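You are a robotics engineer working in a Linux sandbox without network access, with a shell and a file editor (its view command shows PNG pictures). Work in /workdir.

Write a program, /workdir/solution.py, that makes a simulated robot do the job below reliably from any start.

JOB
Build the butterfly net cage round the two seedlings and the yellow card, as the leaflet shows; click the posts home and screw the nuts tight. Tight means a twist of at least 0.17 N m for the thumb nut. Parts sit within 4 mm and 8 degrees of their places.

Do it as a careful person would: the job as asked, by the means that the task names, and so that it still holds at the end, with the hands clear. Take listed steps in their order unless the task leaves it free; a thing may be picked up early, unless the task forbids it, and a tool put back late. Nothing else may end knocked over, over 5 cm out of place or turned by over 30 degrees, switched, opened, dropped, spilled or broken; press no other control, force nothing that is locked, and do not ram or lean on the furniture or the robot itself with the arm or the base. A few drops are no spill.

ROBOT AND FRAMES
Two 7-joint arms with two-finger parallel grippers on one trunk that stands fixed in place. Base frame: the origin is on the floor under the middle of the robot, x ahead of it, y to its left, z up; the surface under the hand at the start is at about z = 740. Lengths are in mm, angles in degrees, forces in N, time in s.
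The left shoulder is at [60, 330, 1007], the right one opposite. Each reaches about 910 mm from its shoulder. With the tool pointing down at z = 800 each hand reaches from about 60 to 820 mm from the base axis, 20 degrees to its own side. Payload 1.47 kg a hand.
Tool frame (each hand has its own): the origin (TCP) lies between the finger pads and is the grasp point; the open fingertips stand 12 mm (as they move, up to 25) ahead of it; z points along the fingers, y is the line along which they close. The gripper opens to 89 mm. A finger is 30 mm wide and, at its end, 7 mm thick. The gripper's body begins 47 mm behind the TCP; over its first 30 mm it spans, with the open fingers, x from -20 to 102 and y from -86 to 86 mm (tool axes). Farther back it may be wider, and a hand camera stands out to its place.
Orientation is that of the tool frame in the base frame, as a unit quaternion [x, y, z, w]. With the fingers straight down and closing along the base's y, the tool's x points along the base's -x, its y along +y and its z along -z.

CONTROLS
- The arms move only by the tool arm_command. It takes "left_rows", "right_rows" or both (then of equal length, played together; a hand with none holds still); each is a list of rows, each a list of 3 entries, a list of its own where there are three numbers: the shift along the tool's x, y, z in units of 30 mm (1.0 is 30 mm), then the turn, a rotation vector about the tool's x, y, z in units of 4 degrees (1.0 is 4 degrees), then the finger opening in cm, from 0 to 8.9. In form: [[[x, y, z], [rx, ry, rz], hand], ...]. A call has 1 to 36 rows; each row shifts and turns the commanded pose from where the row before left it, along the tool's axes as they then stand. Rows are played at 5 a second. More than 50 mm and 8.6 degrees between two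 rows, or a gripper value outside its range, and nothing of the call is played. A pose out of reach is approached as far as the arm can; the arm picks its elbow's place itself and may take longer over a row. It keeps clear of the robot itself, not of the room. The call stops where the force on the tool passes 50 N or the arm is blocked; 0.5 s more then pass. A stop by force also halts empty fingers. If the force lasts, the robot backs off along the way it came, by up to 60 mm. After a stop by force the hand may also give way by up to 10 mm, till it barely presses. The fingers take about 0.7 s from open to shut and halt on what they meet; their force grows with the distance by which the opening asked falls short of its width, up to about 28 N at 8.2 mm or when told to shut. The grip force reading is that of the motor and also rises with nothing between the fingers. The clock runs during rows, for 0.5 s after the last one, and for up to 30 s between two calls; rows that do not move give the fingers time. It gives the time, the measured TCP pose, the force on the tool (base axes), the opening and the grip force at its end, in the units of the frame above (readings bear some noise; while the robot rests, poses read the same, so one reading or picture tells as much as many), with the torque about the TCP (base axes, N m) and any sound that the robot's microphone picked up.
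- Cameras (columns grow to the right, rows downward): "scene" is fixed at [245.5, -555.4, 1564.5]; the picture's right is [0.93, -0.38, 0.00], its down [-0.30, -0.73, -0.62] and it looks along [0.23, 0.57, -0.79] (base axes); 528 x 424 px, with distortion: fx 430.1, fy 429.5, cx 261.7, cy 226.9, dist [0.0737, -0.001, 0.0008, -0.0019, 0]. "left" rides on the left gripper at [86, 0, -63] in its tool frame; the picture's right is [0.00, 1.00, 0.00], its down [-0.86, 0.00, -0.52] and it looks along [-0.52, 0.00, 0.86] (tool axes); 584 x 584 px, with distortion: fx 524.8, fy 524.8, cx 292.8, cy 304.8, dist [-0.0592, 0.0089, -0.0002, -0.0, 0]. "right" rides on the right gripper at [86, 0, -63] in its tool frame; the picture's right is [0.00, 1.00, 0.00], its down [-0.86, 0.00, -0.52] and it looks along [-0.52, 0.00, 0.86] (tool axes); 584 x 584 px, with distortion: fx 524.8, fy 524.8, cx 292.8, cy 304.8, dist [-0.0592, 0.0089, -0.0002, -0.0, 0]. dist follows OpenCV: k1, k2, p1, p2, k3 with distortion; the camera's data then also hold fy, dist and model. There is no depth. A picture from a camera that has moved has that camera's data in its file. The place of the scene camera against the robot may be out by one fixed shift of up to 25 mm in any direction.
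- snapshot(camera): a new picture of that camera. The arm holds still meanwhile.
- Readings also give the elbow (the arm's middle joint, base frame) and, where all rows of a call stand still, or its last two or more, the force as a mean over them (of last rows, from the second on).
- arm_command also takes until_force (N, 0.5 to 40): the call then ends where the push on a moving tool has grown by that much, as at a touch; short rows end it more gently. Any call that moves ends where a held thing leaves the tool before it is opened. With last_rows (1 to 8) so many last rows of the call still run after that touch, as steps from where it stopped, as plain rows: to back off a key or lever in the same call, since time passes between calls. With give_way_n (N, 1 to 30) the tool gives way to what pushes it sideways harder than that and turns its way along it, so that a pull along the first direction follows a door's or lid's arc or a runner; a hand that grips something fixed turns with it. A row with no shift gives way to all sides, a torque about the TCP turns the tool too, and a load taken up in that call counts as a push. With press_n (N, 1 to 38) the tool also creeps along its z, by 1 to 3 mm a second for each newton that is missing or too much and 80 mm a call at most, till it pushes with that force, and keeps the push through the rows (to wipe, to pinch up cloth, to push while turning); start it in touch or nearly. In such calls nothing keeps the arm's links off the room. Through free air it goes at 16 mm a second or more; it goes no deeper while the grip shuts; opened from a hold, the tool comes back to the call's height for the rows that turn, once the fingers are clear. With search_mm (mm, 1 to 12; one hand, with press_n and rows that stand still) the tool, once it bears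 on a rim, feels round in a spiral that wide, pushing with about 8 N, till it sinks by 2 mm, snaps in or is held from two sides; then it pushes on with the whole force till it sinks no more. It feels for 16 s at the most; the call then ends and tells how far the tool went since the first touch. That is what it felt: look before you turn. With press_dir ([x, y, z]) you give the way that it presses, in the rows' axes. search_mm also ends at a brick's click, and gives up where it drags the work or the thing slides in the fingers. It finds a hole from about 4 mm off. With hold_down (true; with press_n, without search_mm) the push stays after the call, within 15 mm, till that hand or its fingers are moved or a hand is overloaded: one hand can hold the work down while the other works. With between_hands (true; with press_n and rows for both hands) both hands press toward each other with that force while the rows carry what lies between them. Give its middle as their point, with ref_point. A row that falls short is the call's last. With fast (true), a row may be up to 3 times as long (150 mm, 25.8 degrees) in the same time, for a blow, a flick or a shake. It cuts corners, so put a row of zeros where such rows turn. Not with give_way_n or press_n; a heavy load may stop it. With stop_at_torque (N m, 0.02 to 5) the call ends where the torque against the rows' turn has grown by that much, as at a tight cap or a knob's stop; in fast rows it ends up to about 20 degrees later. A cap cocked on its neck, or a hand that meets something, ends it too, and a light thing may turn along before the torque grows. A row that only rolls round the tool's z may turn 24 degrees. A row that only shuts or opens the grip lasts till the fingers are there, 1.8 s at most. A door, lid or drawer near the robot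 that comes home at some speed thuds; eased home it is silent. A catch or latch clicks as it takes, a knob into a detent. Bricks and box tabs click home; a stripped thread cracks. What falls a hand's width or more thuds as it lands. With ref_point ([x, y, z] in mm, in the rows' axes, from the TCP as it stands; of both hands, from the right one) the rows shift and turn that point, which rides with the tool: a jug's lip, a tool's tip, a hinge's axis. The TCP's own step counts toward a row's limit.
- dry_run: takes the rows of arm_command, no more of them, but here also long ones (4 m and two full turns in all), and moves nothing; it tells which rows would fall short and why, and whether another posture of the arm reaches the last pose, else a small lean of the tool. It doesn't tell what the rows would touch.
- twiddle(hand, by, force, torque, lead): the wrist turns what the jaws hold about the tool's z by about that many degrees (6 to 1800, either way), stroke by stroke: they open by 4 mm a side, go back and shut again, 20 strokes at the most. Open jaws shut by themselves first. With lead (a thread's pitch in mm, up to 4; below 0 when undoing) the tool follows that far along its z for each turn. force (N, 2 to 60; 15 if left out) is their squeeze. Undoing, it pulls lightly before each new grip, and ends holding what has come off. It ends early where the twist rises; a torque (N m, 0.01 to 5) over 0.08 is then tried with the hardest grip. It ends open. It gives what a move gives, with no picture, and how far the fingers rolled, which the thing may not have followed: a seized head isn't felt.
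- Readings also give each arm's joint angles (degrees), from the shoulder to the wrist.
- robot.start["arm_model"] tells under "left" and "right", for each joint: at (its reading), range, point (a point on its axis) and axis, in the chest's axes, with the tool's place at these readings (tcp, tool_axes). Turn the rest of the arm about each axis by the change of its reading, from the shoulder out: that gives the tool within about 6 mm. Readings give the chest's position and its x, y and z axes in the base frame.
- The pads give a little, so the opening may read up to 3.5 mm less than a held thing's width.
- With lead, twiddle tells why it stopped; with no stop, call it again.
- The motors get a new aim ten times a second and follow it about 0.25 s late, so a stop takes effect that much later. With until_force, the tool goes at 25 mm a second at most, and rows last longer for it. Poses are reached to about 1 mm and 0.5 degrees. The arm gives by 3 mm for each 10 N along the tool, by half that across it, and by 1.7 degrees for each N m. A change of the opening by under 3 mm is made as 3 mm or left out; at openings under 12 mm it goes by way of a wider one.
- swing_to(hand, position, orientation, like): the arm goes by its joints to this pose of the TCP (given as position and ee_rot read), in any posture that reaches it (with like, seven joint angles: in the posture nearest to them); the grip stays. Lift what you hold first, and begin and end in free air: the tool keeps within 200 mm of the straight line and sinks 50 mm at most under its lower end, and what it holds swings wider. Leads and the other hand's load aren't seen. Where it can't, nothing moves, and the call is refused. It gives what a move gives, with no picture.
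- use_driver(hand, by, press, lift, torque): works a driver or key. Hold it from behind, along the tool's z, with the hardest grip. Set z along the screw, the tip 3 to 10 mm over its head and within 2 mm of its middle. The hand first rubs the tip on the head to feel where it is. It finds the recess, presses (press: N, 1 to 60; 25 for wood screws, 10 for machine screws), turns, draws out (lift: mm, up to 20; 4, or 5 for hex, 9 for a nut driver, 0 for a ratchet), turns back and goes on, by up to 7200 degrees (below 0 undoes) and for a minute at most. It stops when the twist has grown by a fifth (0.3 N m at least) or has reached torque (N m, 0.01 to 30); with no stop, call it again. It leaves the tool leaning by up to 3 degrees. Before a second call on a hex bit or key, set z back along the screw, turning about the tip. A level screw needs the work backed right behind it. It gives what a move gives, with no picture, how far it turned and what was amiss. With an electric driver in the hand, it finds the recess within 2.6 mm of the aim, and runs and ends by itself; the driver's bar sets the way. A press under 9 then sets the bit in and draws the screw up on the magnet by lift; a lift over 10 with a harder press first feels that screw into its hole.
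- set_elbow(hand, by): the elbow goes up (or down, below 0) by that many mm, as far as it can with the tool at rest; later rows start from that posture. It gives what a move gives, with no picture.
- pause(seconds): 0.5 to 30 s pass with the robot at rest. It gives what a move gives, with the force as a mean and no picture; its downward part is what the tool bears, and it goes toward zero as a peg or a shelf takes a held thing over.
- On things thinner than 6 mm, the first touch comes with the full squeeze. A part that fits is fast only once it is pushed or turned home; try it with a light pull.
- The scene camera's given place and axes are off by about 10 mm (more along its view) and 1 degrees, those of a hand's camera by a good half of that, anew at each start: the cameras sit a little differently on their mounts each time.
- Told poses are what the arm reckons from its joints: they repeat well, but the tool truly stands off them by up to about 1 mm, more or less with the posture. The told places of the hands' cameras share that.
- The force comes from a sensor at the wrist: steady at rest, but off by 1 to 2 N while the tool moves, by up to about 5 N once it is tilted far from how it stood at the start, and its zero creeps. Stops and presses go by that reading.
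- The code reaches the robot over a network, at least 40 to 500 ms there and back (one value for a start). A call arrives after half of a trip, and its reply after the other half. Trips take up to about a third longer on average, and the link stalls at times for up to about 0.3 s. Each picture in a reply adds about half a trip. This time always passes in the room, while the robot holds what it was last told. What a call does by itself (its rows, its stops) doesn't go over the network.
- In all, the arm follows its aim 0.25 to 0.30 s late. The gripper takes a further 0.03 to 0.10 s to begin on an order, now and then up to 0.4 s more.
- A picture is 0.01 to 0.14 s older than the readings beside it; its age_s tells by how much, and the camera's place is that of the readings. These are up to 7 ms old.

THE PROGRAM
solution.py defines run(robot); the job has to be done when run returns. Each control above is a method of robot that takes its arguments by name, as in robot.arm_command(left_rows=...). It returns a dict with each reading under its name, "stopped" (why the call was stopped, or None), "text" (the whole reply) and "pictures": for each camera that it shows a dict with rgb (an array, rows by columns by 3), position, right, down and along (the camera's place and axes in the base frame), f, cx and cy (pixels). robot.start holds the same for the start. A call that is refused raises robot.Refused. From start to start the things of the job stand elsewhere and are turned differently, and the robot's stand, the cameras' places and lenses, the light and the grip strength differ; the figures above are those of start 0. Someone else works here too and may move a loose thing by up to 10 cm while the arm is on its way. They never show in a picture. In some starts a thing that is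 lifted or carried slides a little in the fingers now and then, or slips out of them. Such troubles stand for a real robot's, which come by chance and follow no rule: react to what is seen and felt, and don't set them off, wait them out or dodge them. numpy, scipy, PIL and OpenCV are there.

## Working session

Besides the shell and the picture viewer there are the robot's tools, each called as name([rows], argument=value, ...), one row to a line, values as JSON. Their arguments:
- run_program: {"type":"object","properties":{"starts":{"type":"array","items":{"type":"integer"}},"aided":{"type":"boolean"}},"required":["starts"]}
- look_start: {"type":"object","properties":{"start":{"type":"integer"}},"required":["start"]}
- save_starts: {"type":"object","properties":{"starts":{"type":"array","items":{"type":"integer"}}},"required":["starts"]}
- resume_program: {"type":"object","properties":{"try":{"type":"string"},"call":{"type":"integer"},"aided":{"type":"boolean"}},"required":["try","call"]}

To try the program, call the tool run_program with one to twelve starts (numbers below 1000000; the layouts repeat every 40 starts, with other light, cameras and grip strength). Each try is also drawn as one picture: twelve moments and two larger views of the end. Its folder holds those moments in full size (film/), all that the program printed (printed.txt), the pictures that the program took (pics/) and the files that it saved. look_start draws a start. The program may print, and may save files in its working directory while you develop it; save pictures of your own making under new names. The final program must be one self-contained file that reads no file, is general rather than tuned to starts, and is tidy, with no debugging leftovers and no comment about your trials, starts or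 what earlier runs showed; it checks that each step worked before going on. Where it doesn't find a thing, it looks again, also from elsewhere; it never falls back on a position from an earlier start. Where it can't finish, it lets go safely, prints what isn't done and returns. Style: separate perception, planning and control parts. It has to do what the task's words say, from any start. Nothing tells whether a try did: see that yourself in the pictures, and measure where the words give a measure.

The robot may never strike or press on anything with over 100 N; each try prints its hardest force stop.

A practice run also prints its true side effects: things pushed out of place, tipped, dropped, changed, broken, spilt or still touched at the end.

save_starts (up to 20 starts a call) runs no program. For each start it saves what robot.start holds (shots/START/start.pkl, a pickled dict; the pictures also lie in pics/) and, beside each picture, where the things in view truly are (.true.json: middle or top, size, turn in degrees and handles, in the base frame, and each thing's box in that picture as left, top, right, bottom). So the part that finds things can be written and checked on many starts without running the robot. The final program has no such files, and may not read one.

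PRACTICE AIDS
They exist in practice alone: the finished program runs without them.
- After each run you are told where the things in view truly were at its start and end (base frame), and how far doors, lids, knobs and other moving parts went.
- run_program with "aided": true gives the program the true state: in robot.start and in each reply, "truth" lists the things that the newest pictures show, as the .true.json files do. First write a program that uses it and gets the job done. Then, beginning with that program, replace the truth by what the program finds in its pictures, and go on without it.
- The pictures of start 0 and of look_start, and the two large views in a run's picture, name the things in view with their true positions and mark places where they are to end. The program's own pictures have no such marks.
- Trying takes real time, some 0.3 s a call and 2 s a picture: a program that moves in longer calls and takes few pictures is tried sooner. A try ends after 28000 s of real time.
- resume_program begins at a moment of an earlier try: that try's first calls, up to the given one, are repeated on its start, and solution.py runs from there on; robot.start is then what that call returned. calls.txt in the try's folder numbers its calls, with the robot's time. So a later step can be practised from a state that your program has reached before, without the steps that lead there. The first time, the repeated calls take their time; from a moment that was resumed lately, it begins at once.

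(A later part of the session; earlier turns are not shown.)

run_program(starts=[281,283,284,285,290,291,299,260,262,267])

```text
start 281: the program ran to its end; ended at 1946 s after 1185 calls; force stops 1, the hardest at 53 N; side effects: none; picture: runs/053_start281/film.png
truly, at the start (base frame, mm): yellow pest card middle [639.0, -235.0, 789.0], turned -90.0 degrees; cauliflower seedling middle [589.0, 320.0, 794.0], turned -90.0 degrees; cauliflower seedling middle [589.0, 410.0, 794.0], turned -50.0 degrees; long net panel middle [779.0, -140.0, 799.0], turned -90.0 degrees; long net panel middle [724.0, -140.0, 799.0], turned -90.0 degrees; short net panel middle [669.0, -105.0, 799.0], turned -90.0 degrees; short net panel middle [614.0, -105.0, 799.0], turned -90.0 degrees; net roof middle [729.0, 405.0, 771.0], turned -90.0 degrees; corner post middle [529.0, -40.0, 814.0], turned -90.0 degrees; corner post middle [529.0, -105.0, 814.0], turned -90.0 degrees; corner post middle [529.0, -170.0, 814.0], turned -90.0 degrees; corner post middle [529.0, -235.0, 814.0], turned -90.0 degrees; thumb nut middle [513.0, 444.0, 757.0], turned -8.0 degrees; thumb nut middle [459.0, 513.0, 750.0], turned 51.0 degrees; thumb nut middle [592.0, 499.0, 757.0], turned 8.0 degrees; thumb nut middle [456.0, 188.0, 747.0], turned -133.0 degrees
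truly, at the end (base frame, mm): yellow pest card middle [662.0, 135.0, 794.0], turned 176.0 degrees; cauliflower seedling middle [666.0, 181.0, 799.0], turned -34.0 degrees; cauliflower seedling middle [657.0, 87.0, 799.0], turned -161.0 degrees; long net panel middle [602.0, 138.0, 817.0], turned -94.0 degrees; long net panel middle [721.0, 132.0, 818.0], turned -94.0 degrees; short net panel middle [655.0, 40.0, 818.0], turned 177.0 degrees; short net panel middle [667.0, 229.0, 817.0], turned -3.0 degrees; net roof middle [662.0, 135.0, 881.0], turned -94.0 degrees; corner post middle [716.0, 36.0, 820.0], turned -94.0 degrees; corner post middle [728.0, 226.0, 820.0], turned -4.0 degrees; corner post middle [608.0, 233.0, 820.0], turned -4.0 degrees; corner post middle [596.0, 44.0, 820.0], turned -94.0 degrees; thumb nut middle [716.0, 36.0, 880.0], turned -95.0 degrees; thumb nut middle [608.0, 233.0, 879.0], turned 27.0 degrees; thumb nut middle [728.0, 226.0, 880.0], turned -20.0 degrees; thumb nut middle [596.0, 44.0, 880.0], turned 104.0 degrees
The cage is built.

start 283: the program ran to its end; ended at 2122 s after 1117 calls; force stops 1, the hardest at 50 N; side effects: none; picture: runs/053_start283/film.png
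truly, at the start (base frame, mm): yellow pest card middle [639.0, -235.0, 789.0], turned -90.0 degrees; cauliflower seedling middle [611.0, 296.0, 794.0], turned 76.0 degrees; cauliflower seedling middle [522.0, 246.0, 794.0], turned -77.0 degrees; long net panel middle [779.0, -140.0, 799.0], turned -90.0 degrees; long net panel middle [724.0, -140.0, 799.0], turned -90.0 degrees; short net panel middle [669.0, -105.0, 799.0], turned -90.0 degrees; short net panel middle [614.0, -105.0, 799.0], turned -90.0 degrees; net roof middle [729.0, 405.0, 771.0], turned -90.0 degrees; corner post middle [529.0, -105.0, 814.0], turned -90.0 degrees; corner post middle [529.0, -170.0, 814.0], turned -90.0 degrees; corner post middle [529.0, -235.0, 814.0], turned -90.0 degrees; thumb nut middle [554.0, 529.0, 757.0], turned 68.0 degrees; thumb nut middle [470.0, 347.0, 757.0], turned 178.0 degrees; thumb nut middle [454.0, 228.0, 747.0], turned -9.0 degrees; thumb nut middle [570.0, 409.0, 757.0], turned 39.0 degrees; cage base middle [664.0, 130.0, 759.0], turned -90.0 degrees
truly, at the end (base frame, mm): yellow pest card middle [664.0, 127.0, 794.0], turned 177.0 degrees; cauliflower seedling middle [666.0, 173.0, 799.0], turned 134.0 degrees; cauliflower seedling middle [661.0, 79.0, 799.0], turned -126.0 degrees; long net panel middle [604.0, 129.0, 817.0], turned -93.0 degrees; long net panel middle [725.0, 123.0, 818.0], turned -93.0 degrees; short net panel middle [670.0, 221.0, 817.0], turned -3.0 degrees; short net panel middle [658.0, 32.0, 818.0], turned -3.0 degrees; net roof middle [664.0, 126.0, 881.0], turned -93.0 degrees; corner post middle [599.0, 35.0, 820.0], turned 177.0 degrees; corner post middle [729.0, 218.0, 820.0], turned -3.0 degrees; corner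 post middle [718.0, 28.0, 820.0], turned -3.0 degrees; corner post middle [609.0, 225.0, 820.0], turned 87.0 degrees; thumb nut middle [718.0, 28.0, 880.0], turned -31.0 degrees; thumb nut middle [599.0, 35.0, 879.0], turned -147.0 degrees; thumb nut middle [609.0, 225.0, 879.0], turned 32.0 degrees
The cage is built.

start 284: the program ran to its end; ended at 526 s after 272 calls; force stops 0; side effects: none; picture: runs/053_start284/film.png
truly, at the start (base frame, mm): yellow pest card middle [639.0, -385.0, 789.0], turned -90.0 degrees; cauliflower seedling middle [589.0, 170.0, 794.0], turned -90.0 degrees; cauliflower seedling middle [494.0, 395.0, 794.0], turned -90.0 degrees; long net panel middle [779.0, -290.0, 799.0], turned -90.0 degrees; long net panel middle [724.0, -290.0, 799.0], turned -90.0 degrees; short net panel middle [669.0, -255.0, 799.0], turned -90.0 degrees; short net panel middle [614.0, -255.0, 799.0], turned -90.0 degrees; net roof middle [729.0, 255.0, 771.0], turned -90.0 degrees; corner post middle [529.0, -190.0, 814.0], turned -90.0 degrees; corner post middle [529.0, -255.0, 814.0], turned -90.0 degrees; corner post middle [529.0, -320.0, 814.0], turned -90.0 degrees; corner post middle [529.0, -385.0, 814.0], turned -90.0 degrees; thumb nut middle [528.0, -81.0, 757.0], turned -153.0 degrees; thumb nut middle [524.0, 102.0, 757.0], turned 86.0 degrees; thumb nut middle [498.0, 163.0, 757.0], turned -157.0 degrees; cage base middle [664.0, -20.0, 759.0], turned -90.0 degrees
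truly, at the end (base frame, mm): yellow pest card middle [664.0, -23.0, 794.0], turned 0.0 degrees; cauliflower seedling middle [664.0, -67.0, 799.0], turned -150.0 degrees; cauliflower seedling middle [647.0, 129.0, 773.0], turned -89.0 degrees; long net panel middle [779.0, -290.0, 799.0], turned -90.0 degrees; long net panel middle [724.0, -290.0, 799.0], turned -90.0 degrees; short net panel middle [669.0, -255.0, 799.0], turned -90.0 degrees; short net panel middle [614.0, -255.0, 799.0], turned -90.0 degrees; net roof middle [729.0, 256.0, 771.0], turned -90.0 degrees; corner post middle [529.0, -190.0, 814.0], turned -90.0 degrees; corner post middle [529.0, -255.0, 814.0], turned -90.0 degrees; corner post middle [529.0, -320.0, 814.0], turned -90.0 degrees; corner post middle [529.0, -385.0, 814.0], turned -90.0 degrees; thumb nut middle [528.0, -81.0, 757.0], turned -153.0 degrees; thumb nut middle [524.0, 102.0, 757.0], turned 86.0 degrees; thumb nut middle [602.0, 346.0, 757.0], turned -60.0 degrees; thumb nut middle [498.0, 163.0, 757.0], turned -157.0 degrees
Planning again: a seedling is not where it was.
Trying again: the left arm did not get there: stopped in row 15 (left hand): the held thing left the tool; the commanded pose is now the measured one.
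Trying again: no seedling can be got at.
Trying again: no seedling can be got at.
Trying again: no seedling can be got at.
Giving up: a step does not succeed.
Not done: 1 x seedling, 4 x corner post, 2 x short panel, 2 x long panel, 1 x roof, 4 x thumb nut.

start 285: the program ran to its end; ended at 1739 s after 1198 calls; force stops 0; side effects: none; picture: runs/053_start285/film.png
truly, at the start (base frame, mm): yellow pest card middle [639.0, -235.0, 789.0], turned -90.0 degrees; cauliflower seedling middle [542.0, 240.0, 794.0], turned -177.0 degrees; cauliflower seedling middle [472.0, 225.0, 794.0], turned -175.0 degrees; long net panel middle [779.0, -140.0, 799.0], turned -90.0 degrees; long net panel middle [724.0, -140.0, 799.0], turned -90.0 degrees; short net panel middle [669.0, -105.0, 799.0], turned -90.0 degrees; short net panel middle [614.0, -105.0, 799.0], turned -90.0 degrees; net roof middle [729.0, 405.0, 771.0], turned -90.0 degrees; corner post middle [529.0, -40.0, 814.0], turned -90.0 degrees; corner post middle [529.0, -105.0, 814.0], turned -90.0 degrees; corner post middle [529.0, -170.0, 814.0], turned -90.0 degrees; corner post middle [529.0, -235.0, 814.0], turned -90.0 degrees; thumb nut middle [522.0, 2.0, 757.0], turned 40.0 degrees; thumb nut middle [473.0, 131.0, 757.0], turned 29.0 degrees; thumb nut middle [629.0, 331.0, 757.0], turned -3.0 degrees; thumb nut middle [549.0, 552.0, 757.0], turned 33.0 degrees
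truly, at the end (base frame, mm): yellow pest card middle [655.0, 130.0, 794.0], turned 174.0 degrees; cauliflower seedling middle [649.0, 85.0, 799.0], turned 133.0 degrees; cauliflower seedling middle [660.0, 179.0, 799.0], turned -105.0 degrees; long net panel middle [595.0, 139.0, 817.0], turned -96.0 degrees; long net panel middle [714.0, 127.0, 817.0], turned -96.0 degrees; short net panel middle [645.0, 39.0, 817.0], turned 174.0 degrees; short net panel middle [666.0, 228.0, 817.0], turned -6.0 degrees; net roof middle [655.0, 133.0, 881.0], turned -96.0 degrees; corner post middle [704.0, 32.0, 820.0], turned -96.0 degrees; corner post middle [724.0, 221.0, 820.0], turned -6.0 degrees; corner post middle [605.0, 234.0, 820.0], turned -6.0 degrees; corner post middle [585.0, 45.0, 820.0], turned -96.0 degrees; thumb nut middle [585.0, 45.0, 879.0], turned -3.0 degrees; thumb nut middle [704.0, 32.0, 880.0], turned -29.0 degrees; thumb nut middle [605.0, 234.0, 880.0], turned -36.0 degrees; thumb nut middle [724.0, 221.0, 880.0], turned 12.0 degrees
Planning again: a long panel has to be taken in another way.
The cage is built.

start 290: the program ran to its end; ended at 2217 s after 1321 calls; force stops 0; side effects: none; picture: runs/053_start290/film.png
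truly, at the start (base frame, mm): yellow pest card middle [639.0, -335.0, 789.0], turned -90.0 degrees; cauliflower seedling middle [596.0, 201.0, 794.0], turned 76.0 degrees; cauliflower seedling middle [596.0, 504.0, 764.0], turned -41.0 degrees; long net panel middle [779.0, -240.0, 799.0], turned -90.0 degrees; long net panel middle [724.0, -240.0, 799.0], turned -90.0 degrees; short net panel middle [669.0, -205.0, 799.0], turned -90.0 degrees; short net panel middle [614.0, -205.0, 799.0], turned -90.0 degrees; net roof middle [729.0, 305.0, 771.0], turned -90.0 degrees; corner post middle [529.0, -140.0, 814.0], turned -90.0 degrees; corner post middle [529.0, -205.0, 814.0], turned -90.0 degrees; corner post middle [529.0, -270.0, 814.0], turned -90.0 degrees; corner post middle [529.0, -335.0, 814.0], turned -90.0 degrees; thumb nut middle [529.0, 312.0, 757.0], turned 118.0 degrees; thumb nut middle [776.0, 165.0, 757.0], turned -21.0 degrees; thumb nut middle [603.0, 355.0, 757.0], turned -174.0 degrees; thumb nut middle [471.0, 65.0, 757.0], turned 34.0 degrees
truly, at the end (base frame, mm): yellow pest card middle [662.0, 27.0, 794.0], turned -4.0 degrees; cauliflower seedling middle [666.0, 75.0, 799.0], turned 146.0 degrees; cauliflower seedling middle [659.0, -19.0, 799.0], turned 101.0 degrees; long net panel middle [603.0, 32.0, 817.0], turned -94.0 degrees; long net panel middle [723.0, 24.0, 818.0], turned -94.0 degrees; short net panel middle [655.0, -66.0, 818.0], turned 176.0 degrees; short net panel middle [671.0, 123.0, 817.0], turned -5.0 degrees; net roof middle [662.0, 27.0, 881.0], turned -94.0 degrees; corner post middle [730.0, 118.0, 820.0], turned -4.0 degrees; corner post middle [715.0, -72.0, 820.0], turned 175.0 degrees; corner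 post middle [610.0, 127.0, 820.0], turned -94.0 degrees; corner post middle [596.0, -62.0, 820.0], turned -94.0 degrees; thumb nut middle [730.0, 118.0, 880.0], turned 98.0 degrees; thumb nut middle [596.0, -62.0, 879.0], turned -105.0 degrees; thumb nut middle [610.0, 127.0, 879.0], turned -179.0 degrees; thumb nut middle [715.0, -71.0, 880.0], turned -33.0 degrees
The cage is built.

start 291: the program ran to its end; ended at 1293 s after 890 calls; force stops 1, the hardest at 50 N; side effects: none; picture: runs/053_start291/film.png
truly, at the start (base frame, mm): yellow pest card middle [639.0, -385.0, 789.0], turned -90.0 degrees; cauliflower seedling middle [589.0, 170.0, 794.0], turned -90.0 degrees; cauliflower seedling middle [589.0, 356.0, 794.0], turned -33.0 degrees; long net panel middle [779.0, -290.0, 799.0], turned -90.0 degrees; long net panel middle [724.0, -290.0, 799.0], turned -90.0 degrees; short net panel middle [669.0, -255.0, 799.0], turned -90.0 degrees; short net panel middle [614.0, -255.0, 799.0], turned -90.0 degrees; net roof middle [729.0, 255.0, 771.0], turned -90.0 degrees; corner post middle [529.0, -190.0, 814.0], turned -90.0 degrees; corner post middle [529.0, -255.0, 814.0], turned -90.0 degrees; corner post middle [529.0, -320.0, 814.0], turned -90.0 degrees; corner post middle [529.0, -385.0, 814.0], turned -90.0 degrees; thumb nut middle [457.0, 87.0, 750.0], turned 82.0 degrees; thumb nut middle [485.0, 132.0, 757.0], turned -177.0 degrees; thumb nut middle [471.0, 28.0, 757.0], turned 153.0 degrees; thumb nut middle [524.0, 407.0, 757.0], turned 169.0 degrees
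truly, at the end (base frame, mm): yellow pest card middle [653.0, -20.0, 794.0], turned 0.0 degrees; cauliflower seedling middle [653.0, 25.0, 799.0], turned 27.0 degrees; long net panel middle [762.0, -298.0, 799.0], turned -91.0 degrees; long net panel middle [707.0, -296.0, 799.0], turned -91.0 degrees; short net panel middle [653.0, -260.0, 799.0], turned -91.0 degrees; short net panel middle [598.0, -256.0, 809.0], turned -91.0 degrees; net roof middle [725.0, 248.0, 771.0], turned -91.0 degrees; corner post middle [712.0, 73.0, 820.0], turned 0.0 degrees; corner post middle [713.0, -117.0, 820.0], turned -180.0 degrees; corner post middle [592.0, 72.0, 820.0], turned 90.0 degrees; thumb nut middle [478.0, 131.0, 757.0], turned -178.0 degrees; thumb nut middle [462.0, 27.0, 757.0], turned 152.0 degrees; thumb nut middle [524.0, 405.0, 757.0], turned 168.0 degrees
Trying again: the short panel does not go in.
Planning again: a short panel is not where it was.
Trying again: the short panel does not go in.
Trying again: the short panel is not in the fingers.
Planning again: a short panel is not where it was.
Trying again: the short panel does not go in.
Giving up: a step does not succeed.
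Not done: 2 x short panel, 2 x long panel, 1 x roof, 4 x thumb nut.

start 299: the program ran to its end; ended at 2000 s after 1180 calls; force stops 1, the hardest at 50 N; side effects: none; picture: runs/053_start299/film.png
truly, at the start (base frame, mm): yellow pest card middle [639.0, -335.0, 789.0], turned -90.0 degrees; cauliflower seedling middle [558.0, 200.0, 794.0], turned -36.0 degrees; cauliflower seedling middle [527.0, 451.0, 794.0], turned -63.0 degrees; long net panel middle [779.0, -240.0, 799.0], turned -90.0 degrees; long net panel middle [724.0, -240.0, 799.0], turned -90.0 degrees; short net panel middle [669.0, -205.0, 799.0], turned -90.0 degrees; short net panel middle [614.0, -205.0, 799.0], turned -90.0 degrees; net roof middle [729.0, 305.0, 771.0], turned -90.0 degrees; corner post middle [529.0, -140.0, 814.0], turned -90.0 degrees; corner post middle [529.0, -205.0, 814.0], turned -90.0 degrees; corner post middle [529.0, -270.0, 814.0], turned -90.0 degrees; corner post middle [529.0, -335.0, 814.0], turned -90.0 degrees; thumb nut middle [476.0, 198.0, 757.0], turned -76.0 degrees; thumb nut middle [502.0, 313.0, 757.0], turned -85.0 degrees; thumb nut middle [474.0, 94.0, 757.0], turned -121.0 degrees; thumb nut middle [595.0, 388.0, 757.0], turned 156.0 degrees
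truly, at the end (base frame, mm): yellow pest card middle [661.0, 29.0, 794.0], turned -3.0 degrees; cauliflower seedling middle [659.0, -18.0, 799.0], turned -84.0 degrees; cauliflower seedling middle [665.0, 76.0, 799.0], turned -22.0 degrees; long net panel middle [602.0, 32.0, 817.0], turned -93.0 degrees; long net panel middle [722.0, 27.0, 818.0], turned -93.0 degrees; short net panel middle [656.0, -65.0, 818.0], turned 178.0 degrees; short net panel middle [667.0, 124.0, 817.0], turned -3.0 degrees; net roof middle [660.0, 29.0, 881.0], turned -93.0 degrees; corner post middle [726.0, 121.0, 820.0], turned -3.0 degrees; corner post middle [717.0, -68.0, 820.0], turned 177.0 degrees; corner post middle [607.0, 128.0, 820.0], turned -93.0 degrees; corner post middle [597.0, -62.0, 820.0], turned -93.0 degrees; thumb nut middle [726.0, 121.0, 880.0], turned -70.0 degrees; thumb nut middle [607.0, 128.0, 880.0], turned -72.0 degrees; thumb nut middle [717.0, -68.0, 880.0], turned 164.0 degrees; thumb nut middle [597.0, -62.0, 880.0], turned 30.0 degrees
The cage is built.

start 260: the program ran to its end; ended at 1845 s after 1145 calls; force stops 0; side effects: none; picture: runs/053_start260/film.png
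truly, at the start (base frame, mm): yellow pest card middle [589.0, -285.0, 789.0], turned -90.0 degrees; cauliflower seedling middle [539.0, 270.0, 794.0], turned -90.0 degrees; cauliflower seedling middle [452.0, 458.0, 794.0], turned 34.0 degrees; long net panel middle [729.0, -190.0, 799.0], turned -90.0 degrees; long net panel middle [674.0, -190.0, 799.0], turned -90.0 degrees; short net panel middle [619.0, -155.0, 799.0], turned -90.0 degrees; short net panel middle [564.0, -155.0, 799.0], turned -90.0 degrees; net roof middle [679.0, 355.0, 771.0], turned -90.0 degrees; corner post middle [479.0, -90.0, 814.0], turned -90.0 degrees; corner post middle [479.0, -155.0, 814.0], turned -90.0 degrees; corner post middle [479.0, -220.0, 814.0], turned -90.0 degrees; corner post middle [479.0, -285.0, 814.0], turned -90.0 degrees; thumb nut middle [492.0, 362.0, 757.0], turned -25.0 degrees; thumb nut middle [431.0, 310.0, 757.0], turned 57.0 degrees; thumb nut middle [479.0, 193.0, 757.0], turned -103.0 degrees; thumb nut middle [559.0, 501.0, 757.0], turned -29.0 degrees
truly, at the end (base frame, mm): yellow pest card middle [613.0, 80.0, 794.0], turned 178.0 degrees; cauliflower seedling middle [610.0, 32.0, 799.0], turned -151.0 degrees; cauliflower seedling middle [616.0, 127.0, 799.0], turned 77.0 degrees; long net panel middle [552.0, 81.0, 817.0], turned -92.0 degrees; long net panel middle [673.0, 79.0, 818.0], turned -92.0 degrees; short net panel middle [610.0, -14.0, 818.0], turned 178.0 degrees; short net panel middle [616.0, 174.0, 817.0], turned -2.0 degrees; net roof middle [613.0, 80.0, 881.0], turned -92.0 degrees; corner post middle [670.0, -17.0, 820.0], turned -92.0 degrees; corner post middle [676.0, 173.0, 820.0], turned -1.0 degrees; corner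 post middle [556.0, 177.0, 820.0], turned -92.0 degrees; corner post middle [550.0, -13.0, 820.0], turned -91.0 degrees; thumb nut middle [556.0, 177.0, 879.0], turned -24.0 degrees; thumb nut middle [670.0, -17.0, 880.0], turned -19.0 degrees; thumb nut middle [550.0, -13.0, 880.0], turned 95.0 degrees; thumb nut middle [676.0, 173.0, 880.0], turned -50.0 degrees
The cage is built.

start 262: the program ran to its end; ended at 1881 s after 1139 calls; force stops 2, the hardest at 52 N; side effects: none; picture: runs/053_start262/film.png
truly, at the start (base frame, mm): yellow pest card middle [489.0, -435.0, 789.0], turned -90.0 degrees; cauliflower seedling middle [446.0, 107.0, 794.0], turned 78.0 degrees; cauliflower seedling middle [353.0, -87.0, 794.0], turned -12.0 degrees; long net panel middle [629.0, -340.0, 799.0], turned -90.0 degrees; long net panel middle [574.0, -340.0, 799.0], turned -90.0 degrees; short net panel middle [519.0, -305.0, 799.0], turned -90.0 degrees; short net panel middle [464.0, -305.0, 799.0], turned -90.0 degrees; net roof middle [579.0, 205.0, 771.0], turned -90.0 degrees; corner post middle [379.0, -240.0, 814.0], turned -90.0 degrees; corner post middle [379.0, -305.0, 814.0], turned -90.0 degrees; corner post middle [379.0, -370.0, 814.0], turned -90.0 degrees; corner post middle [379.0, -435.0, 814.0], turned -90.0 degrees; thumb nut middle [408.0, 216.0, 757.0], turned -156.0 degrees; thumb nut middle [359.0, 283.0, 757.0], turned 71.0 degrees; thumb nut middle [381.0, 38.0, 757.0], turned 156.0 degrees; thumb nut middle [331.0, 331.0, 757.0], turned -170.0 degrees
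truly, at the end (base frame, mm): yellow pest card middle [515.0, -62.0, 794.0], turned -2.0 degrees; cauliflower seedling middle [515.0, -111.0, 799.0], turned 45.0 degrees; cauliflower seedling middle [518.0, -18.0, 799.0], turned 2.0 degrees; long net panel middle [455.0, -63.0, 817.0], turned 88.0 degrees; long net panel middle [576.0, -66.0, 818.0], turned 88.0 degrees; short net panel middle [512.0, -159.0, 818.0], turned 178.0 degrees; short net panel middle [518.0, 30.0, 817.0], turned 178.0 degrees; net roof middle [517.0, -65.0, 881.0], turned -92.0 degrees; corner post middle [579.0, 28.0, 820.0], turned -2.0 degrees; corner post middle [453.0, -158.0, 820.0], turned -92.0 degrees; corner post middle [459.0, 32.0, 819.0], turned -2.0 degrees; corner post middle [573.0, -162.0, 820.0], turned -2.0 degrees; thumb nut middle [579.0, 28.0, 880.0], turned 16.0 degrees; thumb nut middle [459.0, 32.0, 879.0], turned 40.0 degrees
The cage is built.

start 267: the program ran to its end; ended at 2789 s after 1467 calls; force stops 1, the hardest at 63 N; side effects: none; picture: runs/053_start267/film.png
truly, at the start (base frame, mm): yellow pest card middle [539.0, -285.0, 789.0], turned -90.0 degrees; cauliflower seedling middle [514.0, 247.0, 794.0], turned 89.0 degrees; cauliflower seedling middle [442.0, 555.0, 763.0], turned 32.0 degrees; long net panel middle [679.0, -190.0, 799.0], turned -90.0 degrees; long net panel middle [624.0, -190.0, 799.0], turned -90.0 degrees; short net panel middle [569.0, -155.0, 799.0], turned -90.0 degrees; short net panel middle [514.0, -155.0, 799.0], turned -90.0 degrees; net roof middle [629.0, 355.0, 771.0], turned -90.0 degrees; corner post middle [429.0, -90.0, 814.0], turned -90.0 degrees; corner post middle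 [429.0, -155.0, 814.0], turned -90.0 degrees; corner post middle [429.0, -220.0, 814.0], turned -90.0 degrees; corner post middle [429.0, -285.0, 814.0], turned -90.0 degrees; thumb nut middle [385.0, 229.0, 757.0], turned -2.0 degrees; thumb nut middle [388.0, 178.0, 757.0], turned 174.0 degrees; thumb nut middle [405.0, 430.0, 757.0], turned -150.0 degrees; thumb nut middle [406.0, 525.0, 752.0], turned 150.0 degrees
truly, at the end (base frame, mm): yellow pest card middle [567.0, 77.0, 794.0], turned -180.0 degrees; cauliflower seedling middle [566.0, 32.0, 799.0], turned 41.0 degrees; cauliflower seedling middle [567.0, 127.0, 799.0], turned 79.0 degrees; long net panel middle [507.0, 79.0, 817.0], turned -90.0 degrees; long net panel middle [627.0, 81.0, 818.0], turned -90.0 degrees; short net panel middle [565.0, 175.0, 817.0], turned 0.0 degrees; short net panel middle [566.0, -15.0, 818.0], turned 0.0 degrees; net roof middle [567.0, 80.0, 881.0], turned -90.0 degrees; corner post middle [507.0, -16.0, 820.0], turned -90.0 degrees; corner post middle [626.0, 175.0, 820.0], turned 1.0 degrees; corner post middle [627.0, -15.0, 820.0], turned 0.0 degrees; corner post middle [506.0, 174.0, 820.0], turned 0.0 degrees; thumb nut middle [507.0, -16.0, 880.0], turned -128.0 degrees; thumb nut middle [626.0, 175.0, 880.0], turned -149.0 degrees; thumb nut middle [627.0, -15.0, 880.0], turned 128.0 degrees; thumb nut middle [506.0, 174.0, 879.0], turned -93.0 degrees
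Planning again: a thumb nut has to be taken in another way.
Trying again: the left arm did not get there: stopped in row 27 (left hand): the held thing left the tool; the commanded pose is now the measured one.
Planning again: a thumb nut has to be taken in another way.
Planning again: a thumb nut has to be taken in another way.
Trying again: the left arm did not get there: stopped in row 17 (left hand): the held thing left the tool; the commanded pose is now the measured one.
Trying again: the left arm did not get there: stopped in row 6 (left hand): the held thing left the tool; the commanded pose is now the measured one.
Trying again: the thumb nut is not in the fingers.
Planning again: a thumb nut is not where it was.
The cage is built.
```

```bash
cd /workdir && cat runs/053_start284/log.txt | cut -c1-220 | tail -50
```

```text
#84 t112 found short panel [ 614.2 -253.7  799.9] 0
#84 t112 found short panel [ 669.1 -253.5  799.9] 0
#84 t112 found yellow card [ 639.6 -383.6  789.4] 0
#84 t112 found corner post [ 529.9 -383.8  813.4] 0
#84 t112 found corner post [ 529.8 -318.9  813.4] 0
#84 t112 found corner post [ 529.5 -254.1  813.4] 0
#84 t112 found corner post [ 529.2 -189.1  813.4] 0
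#84 t112 found seedling [494.2 395.3 776.4] 0
#84 t112 found seedling [588.9 170.2 776.4] 0
#84 t112 found thumb nut [497.8 163.4 759.4] 0
#84 t112 found thumb nut [523.8 102.3 759.4] 0
#84 t112 found thumb nut [602.3 346.  759.4] 0
#84 t112 found thumb nut [527.8 -81.  759.4] 0
#86 t126 take yellow card right 0.40 [ 639.6 -383.6  811.3] 90.10 [ 0. -0.  0.]
#91 t135 examined yellow card [1.00 0.89/40] [0. 0. 0.] [0.  0.  0.4]
#103 t153 gripped 2.80 [ 0.  -0.2 -0.5] [-0.2  0.5  0. ] [-21.  33.  18. 100. -13.  49.  93.]
#108 t161 held [1.00 0.85/20] [-0.   0.  -0.3] [-0.  -0.2 -0. ] 2.80
#108 t161 cage [0.99 0.97/211] [-0.4  1.8  0. ] 0.22
#116 t175 lowered -0.21 [ 0.  -0.3  0.1] [-0.2 -0.  -0.2]
#124 t184 cage [0.96 0.94/328] [ 0.  -0.  -0.2] 0.03
#124 t184 seated yellow card [0.99 0.90/49] [-0.1 -0.9 -0.2] [-5.1  0.2  0. ]
#126 t195 take seedling left 0.30 [587.7 170.5 800.3] 165.00 [ -3.9 -14.5   0. ]
#131 t203 examined seedling [0.69 0.61/24] [-0.2 -0.4  0. ] [0. 0. 0.]
#141 t218 examined twice seedling [0.56 0.41/45] [-0.1 -0.4  0. ] 0.00
#161 t248 looked round [588.9 170.2 770.4] 4 None
#161 t248 found seedling [589.  169.9 776.4] 0
#161 t248 MOVED a seedling is not where it was
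#162 t248 take seedling left 0.30 [587.7 170.2 800.3] 165.00 [ -3.9 -14.5   0. ]
#167 t261 examined seedling [0.72 0.66/25] [-0.3 -0.2  0. ] [0. 0. 0.]
#178 t278 gripped 49.60 [ 0.   0.1 -0.1] [-0.1 -0.3  0. ] [ 35.  23. -17. 124.  17.  20. -10.]
#183 t285 held [0.82 0.58/23] [-0.2  0.1  0. ] [ 0.   0.1 -0. ] 49.60
#183 t285 cage [0.94 0.84/140] [ 0.5 -1.3  0. ] -0.23
#190 t297 lowered 0.56 [0.  0.2 0.4] [-0.2  0.   0.6]
#198 t306 cage [0.88 0.76/263] [ 0.  -0.2  0.1] -0.00
#198 t306 seated seedling [0.75 0.59/26] [-0.  -0.1  1.9] [ 0.1 -0.1 -0. ]
#199 t306 take seedling left 0.10 [494.2 395.3 800.4] -165.00 [ 0. -0.  0.]
#204 t317 examined seedling [0.83 0.66/33] [-0.5 -0.9  0. ] [0. 0. 0.]
#211 t328 gripped 49.20 [-0.2  0.1  0.3] [-0.2 -0.2  0.1] [ 16.  11. -24. 135.   8.  35.   0.]
#214 t333    reply arm_command None stopped in row 15 (left hand): the held thing left the tool; the commanded pose is now the measured one
#214 t333 short left [ 36.9  34.4 -19.5  89.6  12.4  58.4  64. ] [ 236.2  220.  1221.1] [664.   26.9 846.5] 90.12
#214 t333 MISHAP the left arm did not get there: stopped in row 15 (left hand): the held thing left the tool; the commanded pose is now the measured one
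#237 t366 looked round [625.6 108.2 770.4] 4 None
#237 t366 found seedling [635.4 140.3 772.6] 80
#248 t404 examined twice seedling [0.90 0.78/93] [-0.2 -0.1 -0.1] 80.08
#248 t404 MISHAP no seedling can be got at
#259 t454 examined twice seedling [0.94 0.83/99] [-0.   0.1  0.2] 80.34
#259 t454 MISHAP no seedling can be got at
#261 t476 swung left [-25.4 -29.9  -2.4 114.4  -1.3  95.5  -7.7]
#271 t506 examined twice seedling [0.96 0.91/100] [ 0.  -0.1 -0.1] 80.14
#271 t506 MISHAP no seedling can be got at
```

```bash
cd /workdir && grep -n "" runs/053_start291/log.txt | cut -c1-200 | sed -n '25,190p'
```

```text
25:#106 t134 cage [1.00 0.98/179] [-0.  -0.  -0.1] 0.08
26:#110 t143 lowered 0.19 [-0.1  0.1  0.2] [ 0.1 -0.4  0.2]
27:#118 t152 cage [0.95 0.92/324] [-0.1  0.3 -0.1] 0.00
28:#118 t152 seated yellow card [1.00 0.90/47] [-0.2  0.1  0. ] [-0.5 -0.3  0.3]
29:#120 t162 take seedling left 0.30 [587.6 170.6 799.5] 165.00 [ -3.9 -14.5   0. ]
30:#125 t169 examined seedling [0.75 0.64/26] [-0.5  0.   0. ] [0. 0. 0.]
31:#132 t180 gripped 49.50 [0.  0.1 0.5] [-0.2  0.2  0.6] [ -3.  23.  19. 124. -21.  20.  17.]
32:#137 t186 held [0.79 0.64/24] [ 0.1 -0.  -0.1] [ 0.  -0.1  0. ] 49.50
33:#137 t186 cage [0.89 0.72/134] [-0.2 -0.3  0.1] -0.10
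34:#145 t197 lowered 0.50 [ 0.1 -0.1  0.8] [0.3 0.2 0.5]
35:#153 t204 cage [0.94 0.85/240] [ 0.1 -0.   0.2] -0.01
36:#153 t204 seated seedling [0.67 0.47/22] [-0.1 -0.2  2. ] [ 0.2 -0.1 -0. ]
37:#154 t204 take seedling left 0.10 [588.9 356.3 799.7] 180.00 [ 0. -0.  0.]
38:#159 t212 examined seedling [0.84 0.62/35] [-1.  -0.5  0. ] [0. 0. 0.]
39:#167 t223 gripped 49.30 [-0.1 -0.3  2.7] [0.1 0.3 0.5] [-21.  26.  19. 114. -12.  42.   5.]
40:#172 t230 held [0.83 0.73/34] [ 0.3  0.2 -0.3] [ 0.  -0.1 -0. ] 49.30
41:#172 t230 cage [0.94 0.82/101] [-0.2 -0.2  0.1] 0.01
42:#180 t242 lowered 0.17 [ 0.5 -0.3  0.3] [0.1 0.  0.2]
43:#188 t248 cage [0.95 0.92/255] [-0.2  0.  -0.3] 0.03
44:#188 t248 seated seedling [0.62 0.40/16] [-0.1 -0.2  1. ] [0.1 0.  0. ]
45:#190 t261 take thumb nut right 1.10 [446.3  86.8 769.7] -175.13 [  2.5 -29.6   0. ] 9.50 6.50 0.00 25 0.01
46:#200 t277 examined twice thumb nut [0.93 0.85/80] [ 0.3 -0.3  0.9] 22.12
47:#212 t297 gripped 24.40 [ 0.2 -0.2  0. ] [ 0.3  0.  -0.4] [ 21.  34.  31. 114. -64.  35.  96.]
48:#217 t305 held [0.64 0.56/20] [-0.  -0.   0.2] [ 0.  -0.7  0. ] 24.40
49:#221 t311 lowered 0.93 [ 0.3 -0.1  0.6] [0.4 0.1 0.9]
50:#225 t321 take corner post left 0.20 [ 529.3 -193.9  835.8] 90.63 [-8.  -0.1  0. ]
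51:#230 t331 examined corner post [1.00 0.87/40] [-0.8 -0.5  0. ] [ 0.   0.  -0.8]
52:#247 t350 gripped 22.00 [-0.3 -0.3  0.3] [ 0.5 -0.2 -0.1] [ 35.  52.  20.  65. -12.  59. -38.]
53:#252 t359 held [1.00 0.86/19] [0.1 1.  0.1] [ 0.7 -0.   0. ] 22.00
54:#252 t359 cage [0.81 0.55/101] [0.2 0.2 0.1] -0.01
55:#261 t372 poked 1.40 0.00 0.00
56:#262 t373 lowered 1.40 [-0.3  0.   1. ] [ 0.2 -0.3  1.4]
57:#263 t378    reply arm_command snap stopped in row 20 (left hand): the force on the tool changed by as much as was asked; the commanded pose now lies on the row's line, as far along as the tool got
58:#263 t378 pushed 0.30 [-1.1 -0.1  3.4] 1
59:#271 t387 cage [0.85 0.71/149] [ 1.1  0.1 -0.1] -0.26
60:#271 t387 seated corner post [0.84 0.71/35] [ 0.1  0.2 -0.6] [ 0.1 -0.1  0.2]
61:#273 t394 take corner post right 0.40 [ 529.4 -251.6  835.8] -90.20 [ 8. -0.  0.]
62:#279 t403 examined corner post [0.87 0.38/34] [-0.4  0.4  0. ] [0.  0.  1.2]
63:#293 t419 gripped 22.00 [ 0.2 -0.6  0.2] [-0.4 -0.7 -0.2] [-35.  16.  43. 127.  -4.  41. -82.]
64:#298 t427 held [1.00 0.86/20] [ 0.2  0.1 -0.1] [-0.  -0.1 -0. ] 22.00
65:#298 t427 cage [0.88 0.67/100] [-0.  -0.1  0. ] 0.11
66:#311 t444 poked 1.18 0.00 0.00
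67:#312 t446 lowered 1.08 [-1.  -0.8  5.4] [0.4 0.1 1.1]
68:#313 t450    reply arm_command snap stopped in row 17 (right hand): the force on the tool changed by as much as was asked; the commanded pose now lies on the row's line, as far along as the tool go
69:#313 t450 pushed -0.12 [-2.1 -0.8  2.7] 1
70:#321 t459 cage [0.80 0.66/172] [ 1.  -0.1  0.1] 0.21
71:#321 t459 seated corner post [0.86 0.70/36] [ 0.   0.  -0.9] [ 0.1 -0.   0.2]
72:#322 t459 take corner post right 0.20 [ 529.5 -384.9  835.5] 90.05 [ 0. -0.  0.]
73:#327 t466 examined corner post [0.86 0.13/37] [-0.7  0.6  0. ] [ 0.   0.  -0.1]
74:#340 t482 gripped 22.00 [ 0.  -0.2  0.3] [-0.3 -0.1  0.4] [-15.  11.   9. 127.  -3.  42.  85.]
75:#346 t494 held [1.00 0.87/23] [ 0.  -0.1 -0.1] [ 0. -0.  0.] 22.00
76:#346 t494 cage [0.98 0.95/112] [-0.  -0.4 -0.2] -0.04
77:#352 t504 poked 1.64 0.00 0.00
78:#353 t505 lowered 1.64 [-0.1 -0.4  1.1] [0.2 0.2 1.6]
79:#354 t509    reply arm_command snap stopped in row 16 (right hand): the force on the tool passed its limit at 50 N (the readings are from after the stop); the commanded pose is now the measured one
80:#354 t509 pushed -4.96 [-0.2  0.1  1.2] 1
81:#362 t518 cage [0.77 0.71/233] [1.4 2.3 0.2] 0.01
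82:#362 t518 seated corner post [0.94 0.78/39] [ 0.  0. -1.] [ 0.  -0.   0.1]
83:#363 t518 take corner post right 0.20 [ 529.5 -320.1  835.5] 179.09 [ 0. -0.  0.]
84:#368 t525 examined corner post [1.00 0.87/45] [0.4 0.3 0. ] [0.  0.  1.7]
85:#376 t534 gripped 22.00 [ 0.2 -0.4  0.4] [-0.1 -0.2  0.3] [-20.  12.  22. 127.  -7.  42.   5.]
86:#381 t539 held [1.00 0.87/22] [-1.1  0.1 -0.3] [0.  0.7 0. ] 22.00
87:#381 t539 cage [0.87 0.69/71] [-0.3 -0.1 -0.1] 0.04
88:#394 t556 poked 1.26 0.00 0.00
89:#395 t557 lowered 1.36 [-0.4 -0.9  0.9] [0.5 0.  1.4]
90:#396 t562    reply arm_command snap stopped in row 18 (right hand): the force on the tool changed by as much as was asked; the commanded pose now lies on the row's line, as far along as the tool go
91:#396 t562 pushed -4.44 [ 0.  -0.4  0.5] 1
92:#404 t571 cage [0.82 0.77/130] [-0.   0.4  0.3] -0.14
93:#404 t571 seated corner post [0.91 0.81/35] [-0.   0.3 -0.3] [0.7 0.1 0.2]
94:#405 t571 take short panel right 2.00 [ 614.  -250.9  838.4] -89.96 [22.  0. -0.]
95:#410 t580 examined short panel [1.00 0.91/61] [ 0.2 -0.3  0. ] [ 0.  0. -0.]
96:#427 t601 gripped 3.50 [ 0.1 -0.4  0. ] [0.3 0.3 0.1] [-38.  34.  44. 107.  -1.  47. -89.]
97:#432 t610 held [0.89 0.79/23] [-0.1  0.   0.1] [-0.   0.1  0. ] 3.50
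98:#432 t610 cage [0.82 0.62/119] [ 0.2  3.  -0.1] 0.02
99:#445 t627 poked 100.47 0 0
100:#452 t636 poked 100.47 2.50 0
101:#459 t646 poked 98.97 -2.50 0
102:#466 t655 poked 98.07 0 1.50
103:#467 t656 lowered 96.97 [-0.1 -0.5 -0.2] [ 0.1  3.1 97. ]
104:#468 t658 pressed 93.77 [0.8 0.4 1.2]
105:#469 t659 lowered 90.27 [-0.1 -0.2 -0.3] [-0.4  2.2 90.3]
106:#470 t661 pressed 87.07 [0.7 0.3 2.3]
107:#471 t662 lowered 84.37 [-0.1  0.  -0.2] [-0.3  2.1 84.4]
108:#472 t664 pressed 82.67 [1.1 0.2 2.7]
109:#477 t669 held [0.78 0.69/20] [-3.2  0.  -3.1] [-0.   3.2 -0. ] 3.50
110:#477 t669 cage [0.76 0.59/120] [ 0.   0.3 -0.2] 0.07
111:#480 t676 poked 92.98 0 0
112:#481 t678 lowered 76.98 [ 0.2  0.6 -0.2] [ 0.4  0.9 77. ]
113:#482 t680 pressed 76.18 [0.2 2.2 2.2]
114:#483 t681 lowered 74.38 [0.9 1.2 0.8] [ 0.1  0.5 74.4]
115:#484 t683 pressed 74.18 [1.2 0.8 3.7]
116:#485 t684 lowered 74.08 [0.9 0.9 3.3] [ 0.6  0.8 74.1]
117:#486 t686 pressed 74.28 [0.7 1.  1.5]
118:#491 t689 held [0.84 0.72/20] [-2.9 -0.  -8.4] [ 0.   2.8 -0.1] 3.50
119:#491 t689 cage [0.78 0.60/107] [-0.6 -0.3  0.2] 0.18
120:#504 t707 poked 87.82 0 0
121:#505 t709 lowered 68.72 [0.6 1.4 0.5] [ 0.1  1.1 68.7]
122:#506 t711 pressed 68.72 [1.7 1.6 1.6]
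123:#507 t712 lowered 68.42 [1.  0.9 4.7] [ 0.2  1.2 68.4]
124:#508 t714 pressed 68.42 [0.7 0.7 4.6]
125:#509 t714 lowered 68.62 [0.6 0.5 3.1] [ 0.   1.4 68.6]
126:#510 t716 pressed 68.42 [0.5 0.5 0.9]
127:#510 t716 MISHAP the short panel does not go in
128:#515 t725 held [0.76 0.66/18] [-2.7  0.  -8.4] [-0.   2.4 -0.1] 3.50
129:#528 t742 poked 11.06 0 0
130:#529 t744 lowered -2.84 [ 0.5  0.4 -0.5] [-0.1  0.9 -2.8]
131:#533 t754 take short panel right 2.00 [ 614.2 -251.2  838.4] -90.01 [22. -0.  0.]
132:#539 t765 examined short panel [0.03 0.05/1] [ 2.4 16.5  0. ] [-0.   0.   0.8]
133:#549 t782 examined twice short panel [0.51 0.33/57] [  0.2 -20.6   0. ] 0.00
134:#569 t806 looked round [ 614.2 -255.3  769.7] 4 [0.73 0.65/245]
135:#569 t806 found short panel [ 598.  -279.5  812.4] 17
136:#569 t806 MOVED a short panel is not where it was
137:#570 t806 take short panel right 2.70 [ 598.3 -264.6  858.6] -91.60 [ 2.5 -0.2  0. ] 99.00 26 0 4 0.00
138:#580 t827 examined twice short panel [0.74 0.67/135] [0.2 0.5 0.8] 17.26
139:#590 t844 gripped 4.00 [-0.1  0.1  0.4] [-0.2  0.3 -0.6] [-11.  21.  18. 109.  -5.  50. -78.]
140:#595 t853 held [0.89 0.79/23] [ 0.3  0.  -0.1] [-0.  -0.6  0. ] 4.00
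141:#595 t853 cage [0.82 0.61/114] [-10.9  -5.4   0.2] -1.10
142:#598 t859 poked 100.00 0 0
143:#603 t866 poked 101.20 2.50 0
144:#610 t875 poked 99.10 -2.50 0
145:#614 t881 poked 100.40 0 1.50
146:#620 t889 poked 98.70 0 -1.50
147:#623 t894 poked 101.80 5 0
148:#626 t899 poked 98.30 -5 0
149:#629 t904 poked 101.40 8 0
150:#636 t913 poked 112.50 -8 0
151:#641 t916 held [0.92 0.80/24] [-0.4  0.  -0.2] [-0.   0.1  0.1] 4.00
152:#641 t916 cage [0.76 0.55/116] [-0.4  0.  -0.5] 0.25
153:#654 t934 poked 97.63 0 0
154:#655 t935 lowered 97.43 [-0.1  0.3  0.4] [-0.2  0.6 97.4]
155:#656 t937 pressed 97.33 [-0.8  0.   2.9]
156:#657 t938 lowered 96.23 [ 0.   0.8 -0.1] [-0.8  1.4 96.2]
157:#658 t940 pressed 95.83 [-0.6  0.5  2.2]
158:#659 t941 lowered 93.93 [-0.4  0.5 -0.5] [-0.8 -0.1 93.9]
159:#660 t942 pressed 91.73 [3.2 1.1 6.3]
160:#665 t946 held [0.89 0.79/23] [-1.5  0.  -0.4] [0.  1.5 0. ] 4.00
161:#665 t946 cage [0.77 0.59/124] [-1.1  0.9  0.2] 0.54
162:#678 t962 poked 104.45 0 0
163:#685 t971 poked 103.75 2.50 0
164:#689 t977 poked 103.15 -2.50 0
165:#696 t986 poked 89.05 0 1.50
166:#697 t988 lowered 87.55 [ 0.   0.3 -0.4] [ 0.6  2.1 87.5]
167:#698 t989 pressed 85.85 [ 0.8 -0.2  3.7]
168:#699 t990 lowered 82.75 [ 0.3 -0.1 -0.2] [ 0.1  2.  82.7]
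169:#700 t992 pressed 80.55 [ 1.5 -0.2  4.9]
170:#701 t993 lowered 79.55 [ 0.3  0.4 -0.3] [ 0.6  2.  79.5]
171:#702 t994 pressed 78.75 [1.  0.2 0.8]
172:#702 t994 MISHAP the short panel does not go in
173:#707 t1005 held [0.74 0.65/19] [-0.3  0.  -5.2] [-0.   1.2  0.2] 4.00
174:#715 t1016 poked 11.22 0 0
175:#716 t1018 lowered -2.68 [ 0.5  0.1 -0.2] [-0.3 -0.1 -2.7]
176:#720 t1026 take short panel left 2.20 [ 591.1 -266.   855.1] 92.89 [-16.6 -29.8   0. ] 99.00 26 30 4 0.00
177:#730 t1046 examined twice short panel [0.97 0.79/30] [-2.5 -4.9 -1. ] 17.48
178:#741 t1065 gripped 16.70 [ 1.7 -2.4  0.1] [ 0.3 -0.1  0.6] [ 53.  57.  -4.  62. -14.  31. -26.]
179:#742 t1066 scooped -1.31 16.70
180:#742 t1066 MISHAP the short panel is not in the fingers
181:#747 t1078 take short panel right 2.40 [ 597.9 -269.1  858.4] -91.92 [ 2.6  0.9 -0. ] 99.00 26 0 4 0.00
182:#758 t1097 examined twice short panel [0.54 0.49/100] [ 0.8 -9.6  2.8] 28.71
183:#778 t1120 looked round [ 596.6 -284.   769.7] 4 [0.78 0.72/251]
184:#778 t1120 found short panel [ 595.5 -294.6  816.9] 26
185:#778 t1120 MOVED a short panel is not where it was
186:#780 t1130 take short panel left 2.20 [ 594.7 -273.5  860.6] 87.99 [-46.1  -0.3   0. ] 99.00 26 0 4 0.00
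187:#791 t1149 examined twice short panel [0.90 0.85/114] [-0.5 -0.3  0.2] 26.18
188:#804 t1171 gripped 4.00 [-0.8 -0.4  0.2] [-0.3 -0.1  0.3] [ 41.  60.   4.  57.  50.  40. -84.]
189:#809 t1178 held [0.97 0.85/29] [ 0.2 -0.  -0.3] [ 0.  -0.3 -0. ] 4.00
190:#809 t1178 cage [0.71 0.57/120] [-0.6  0.2  0.2] -0.05
```

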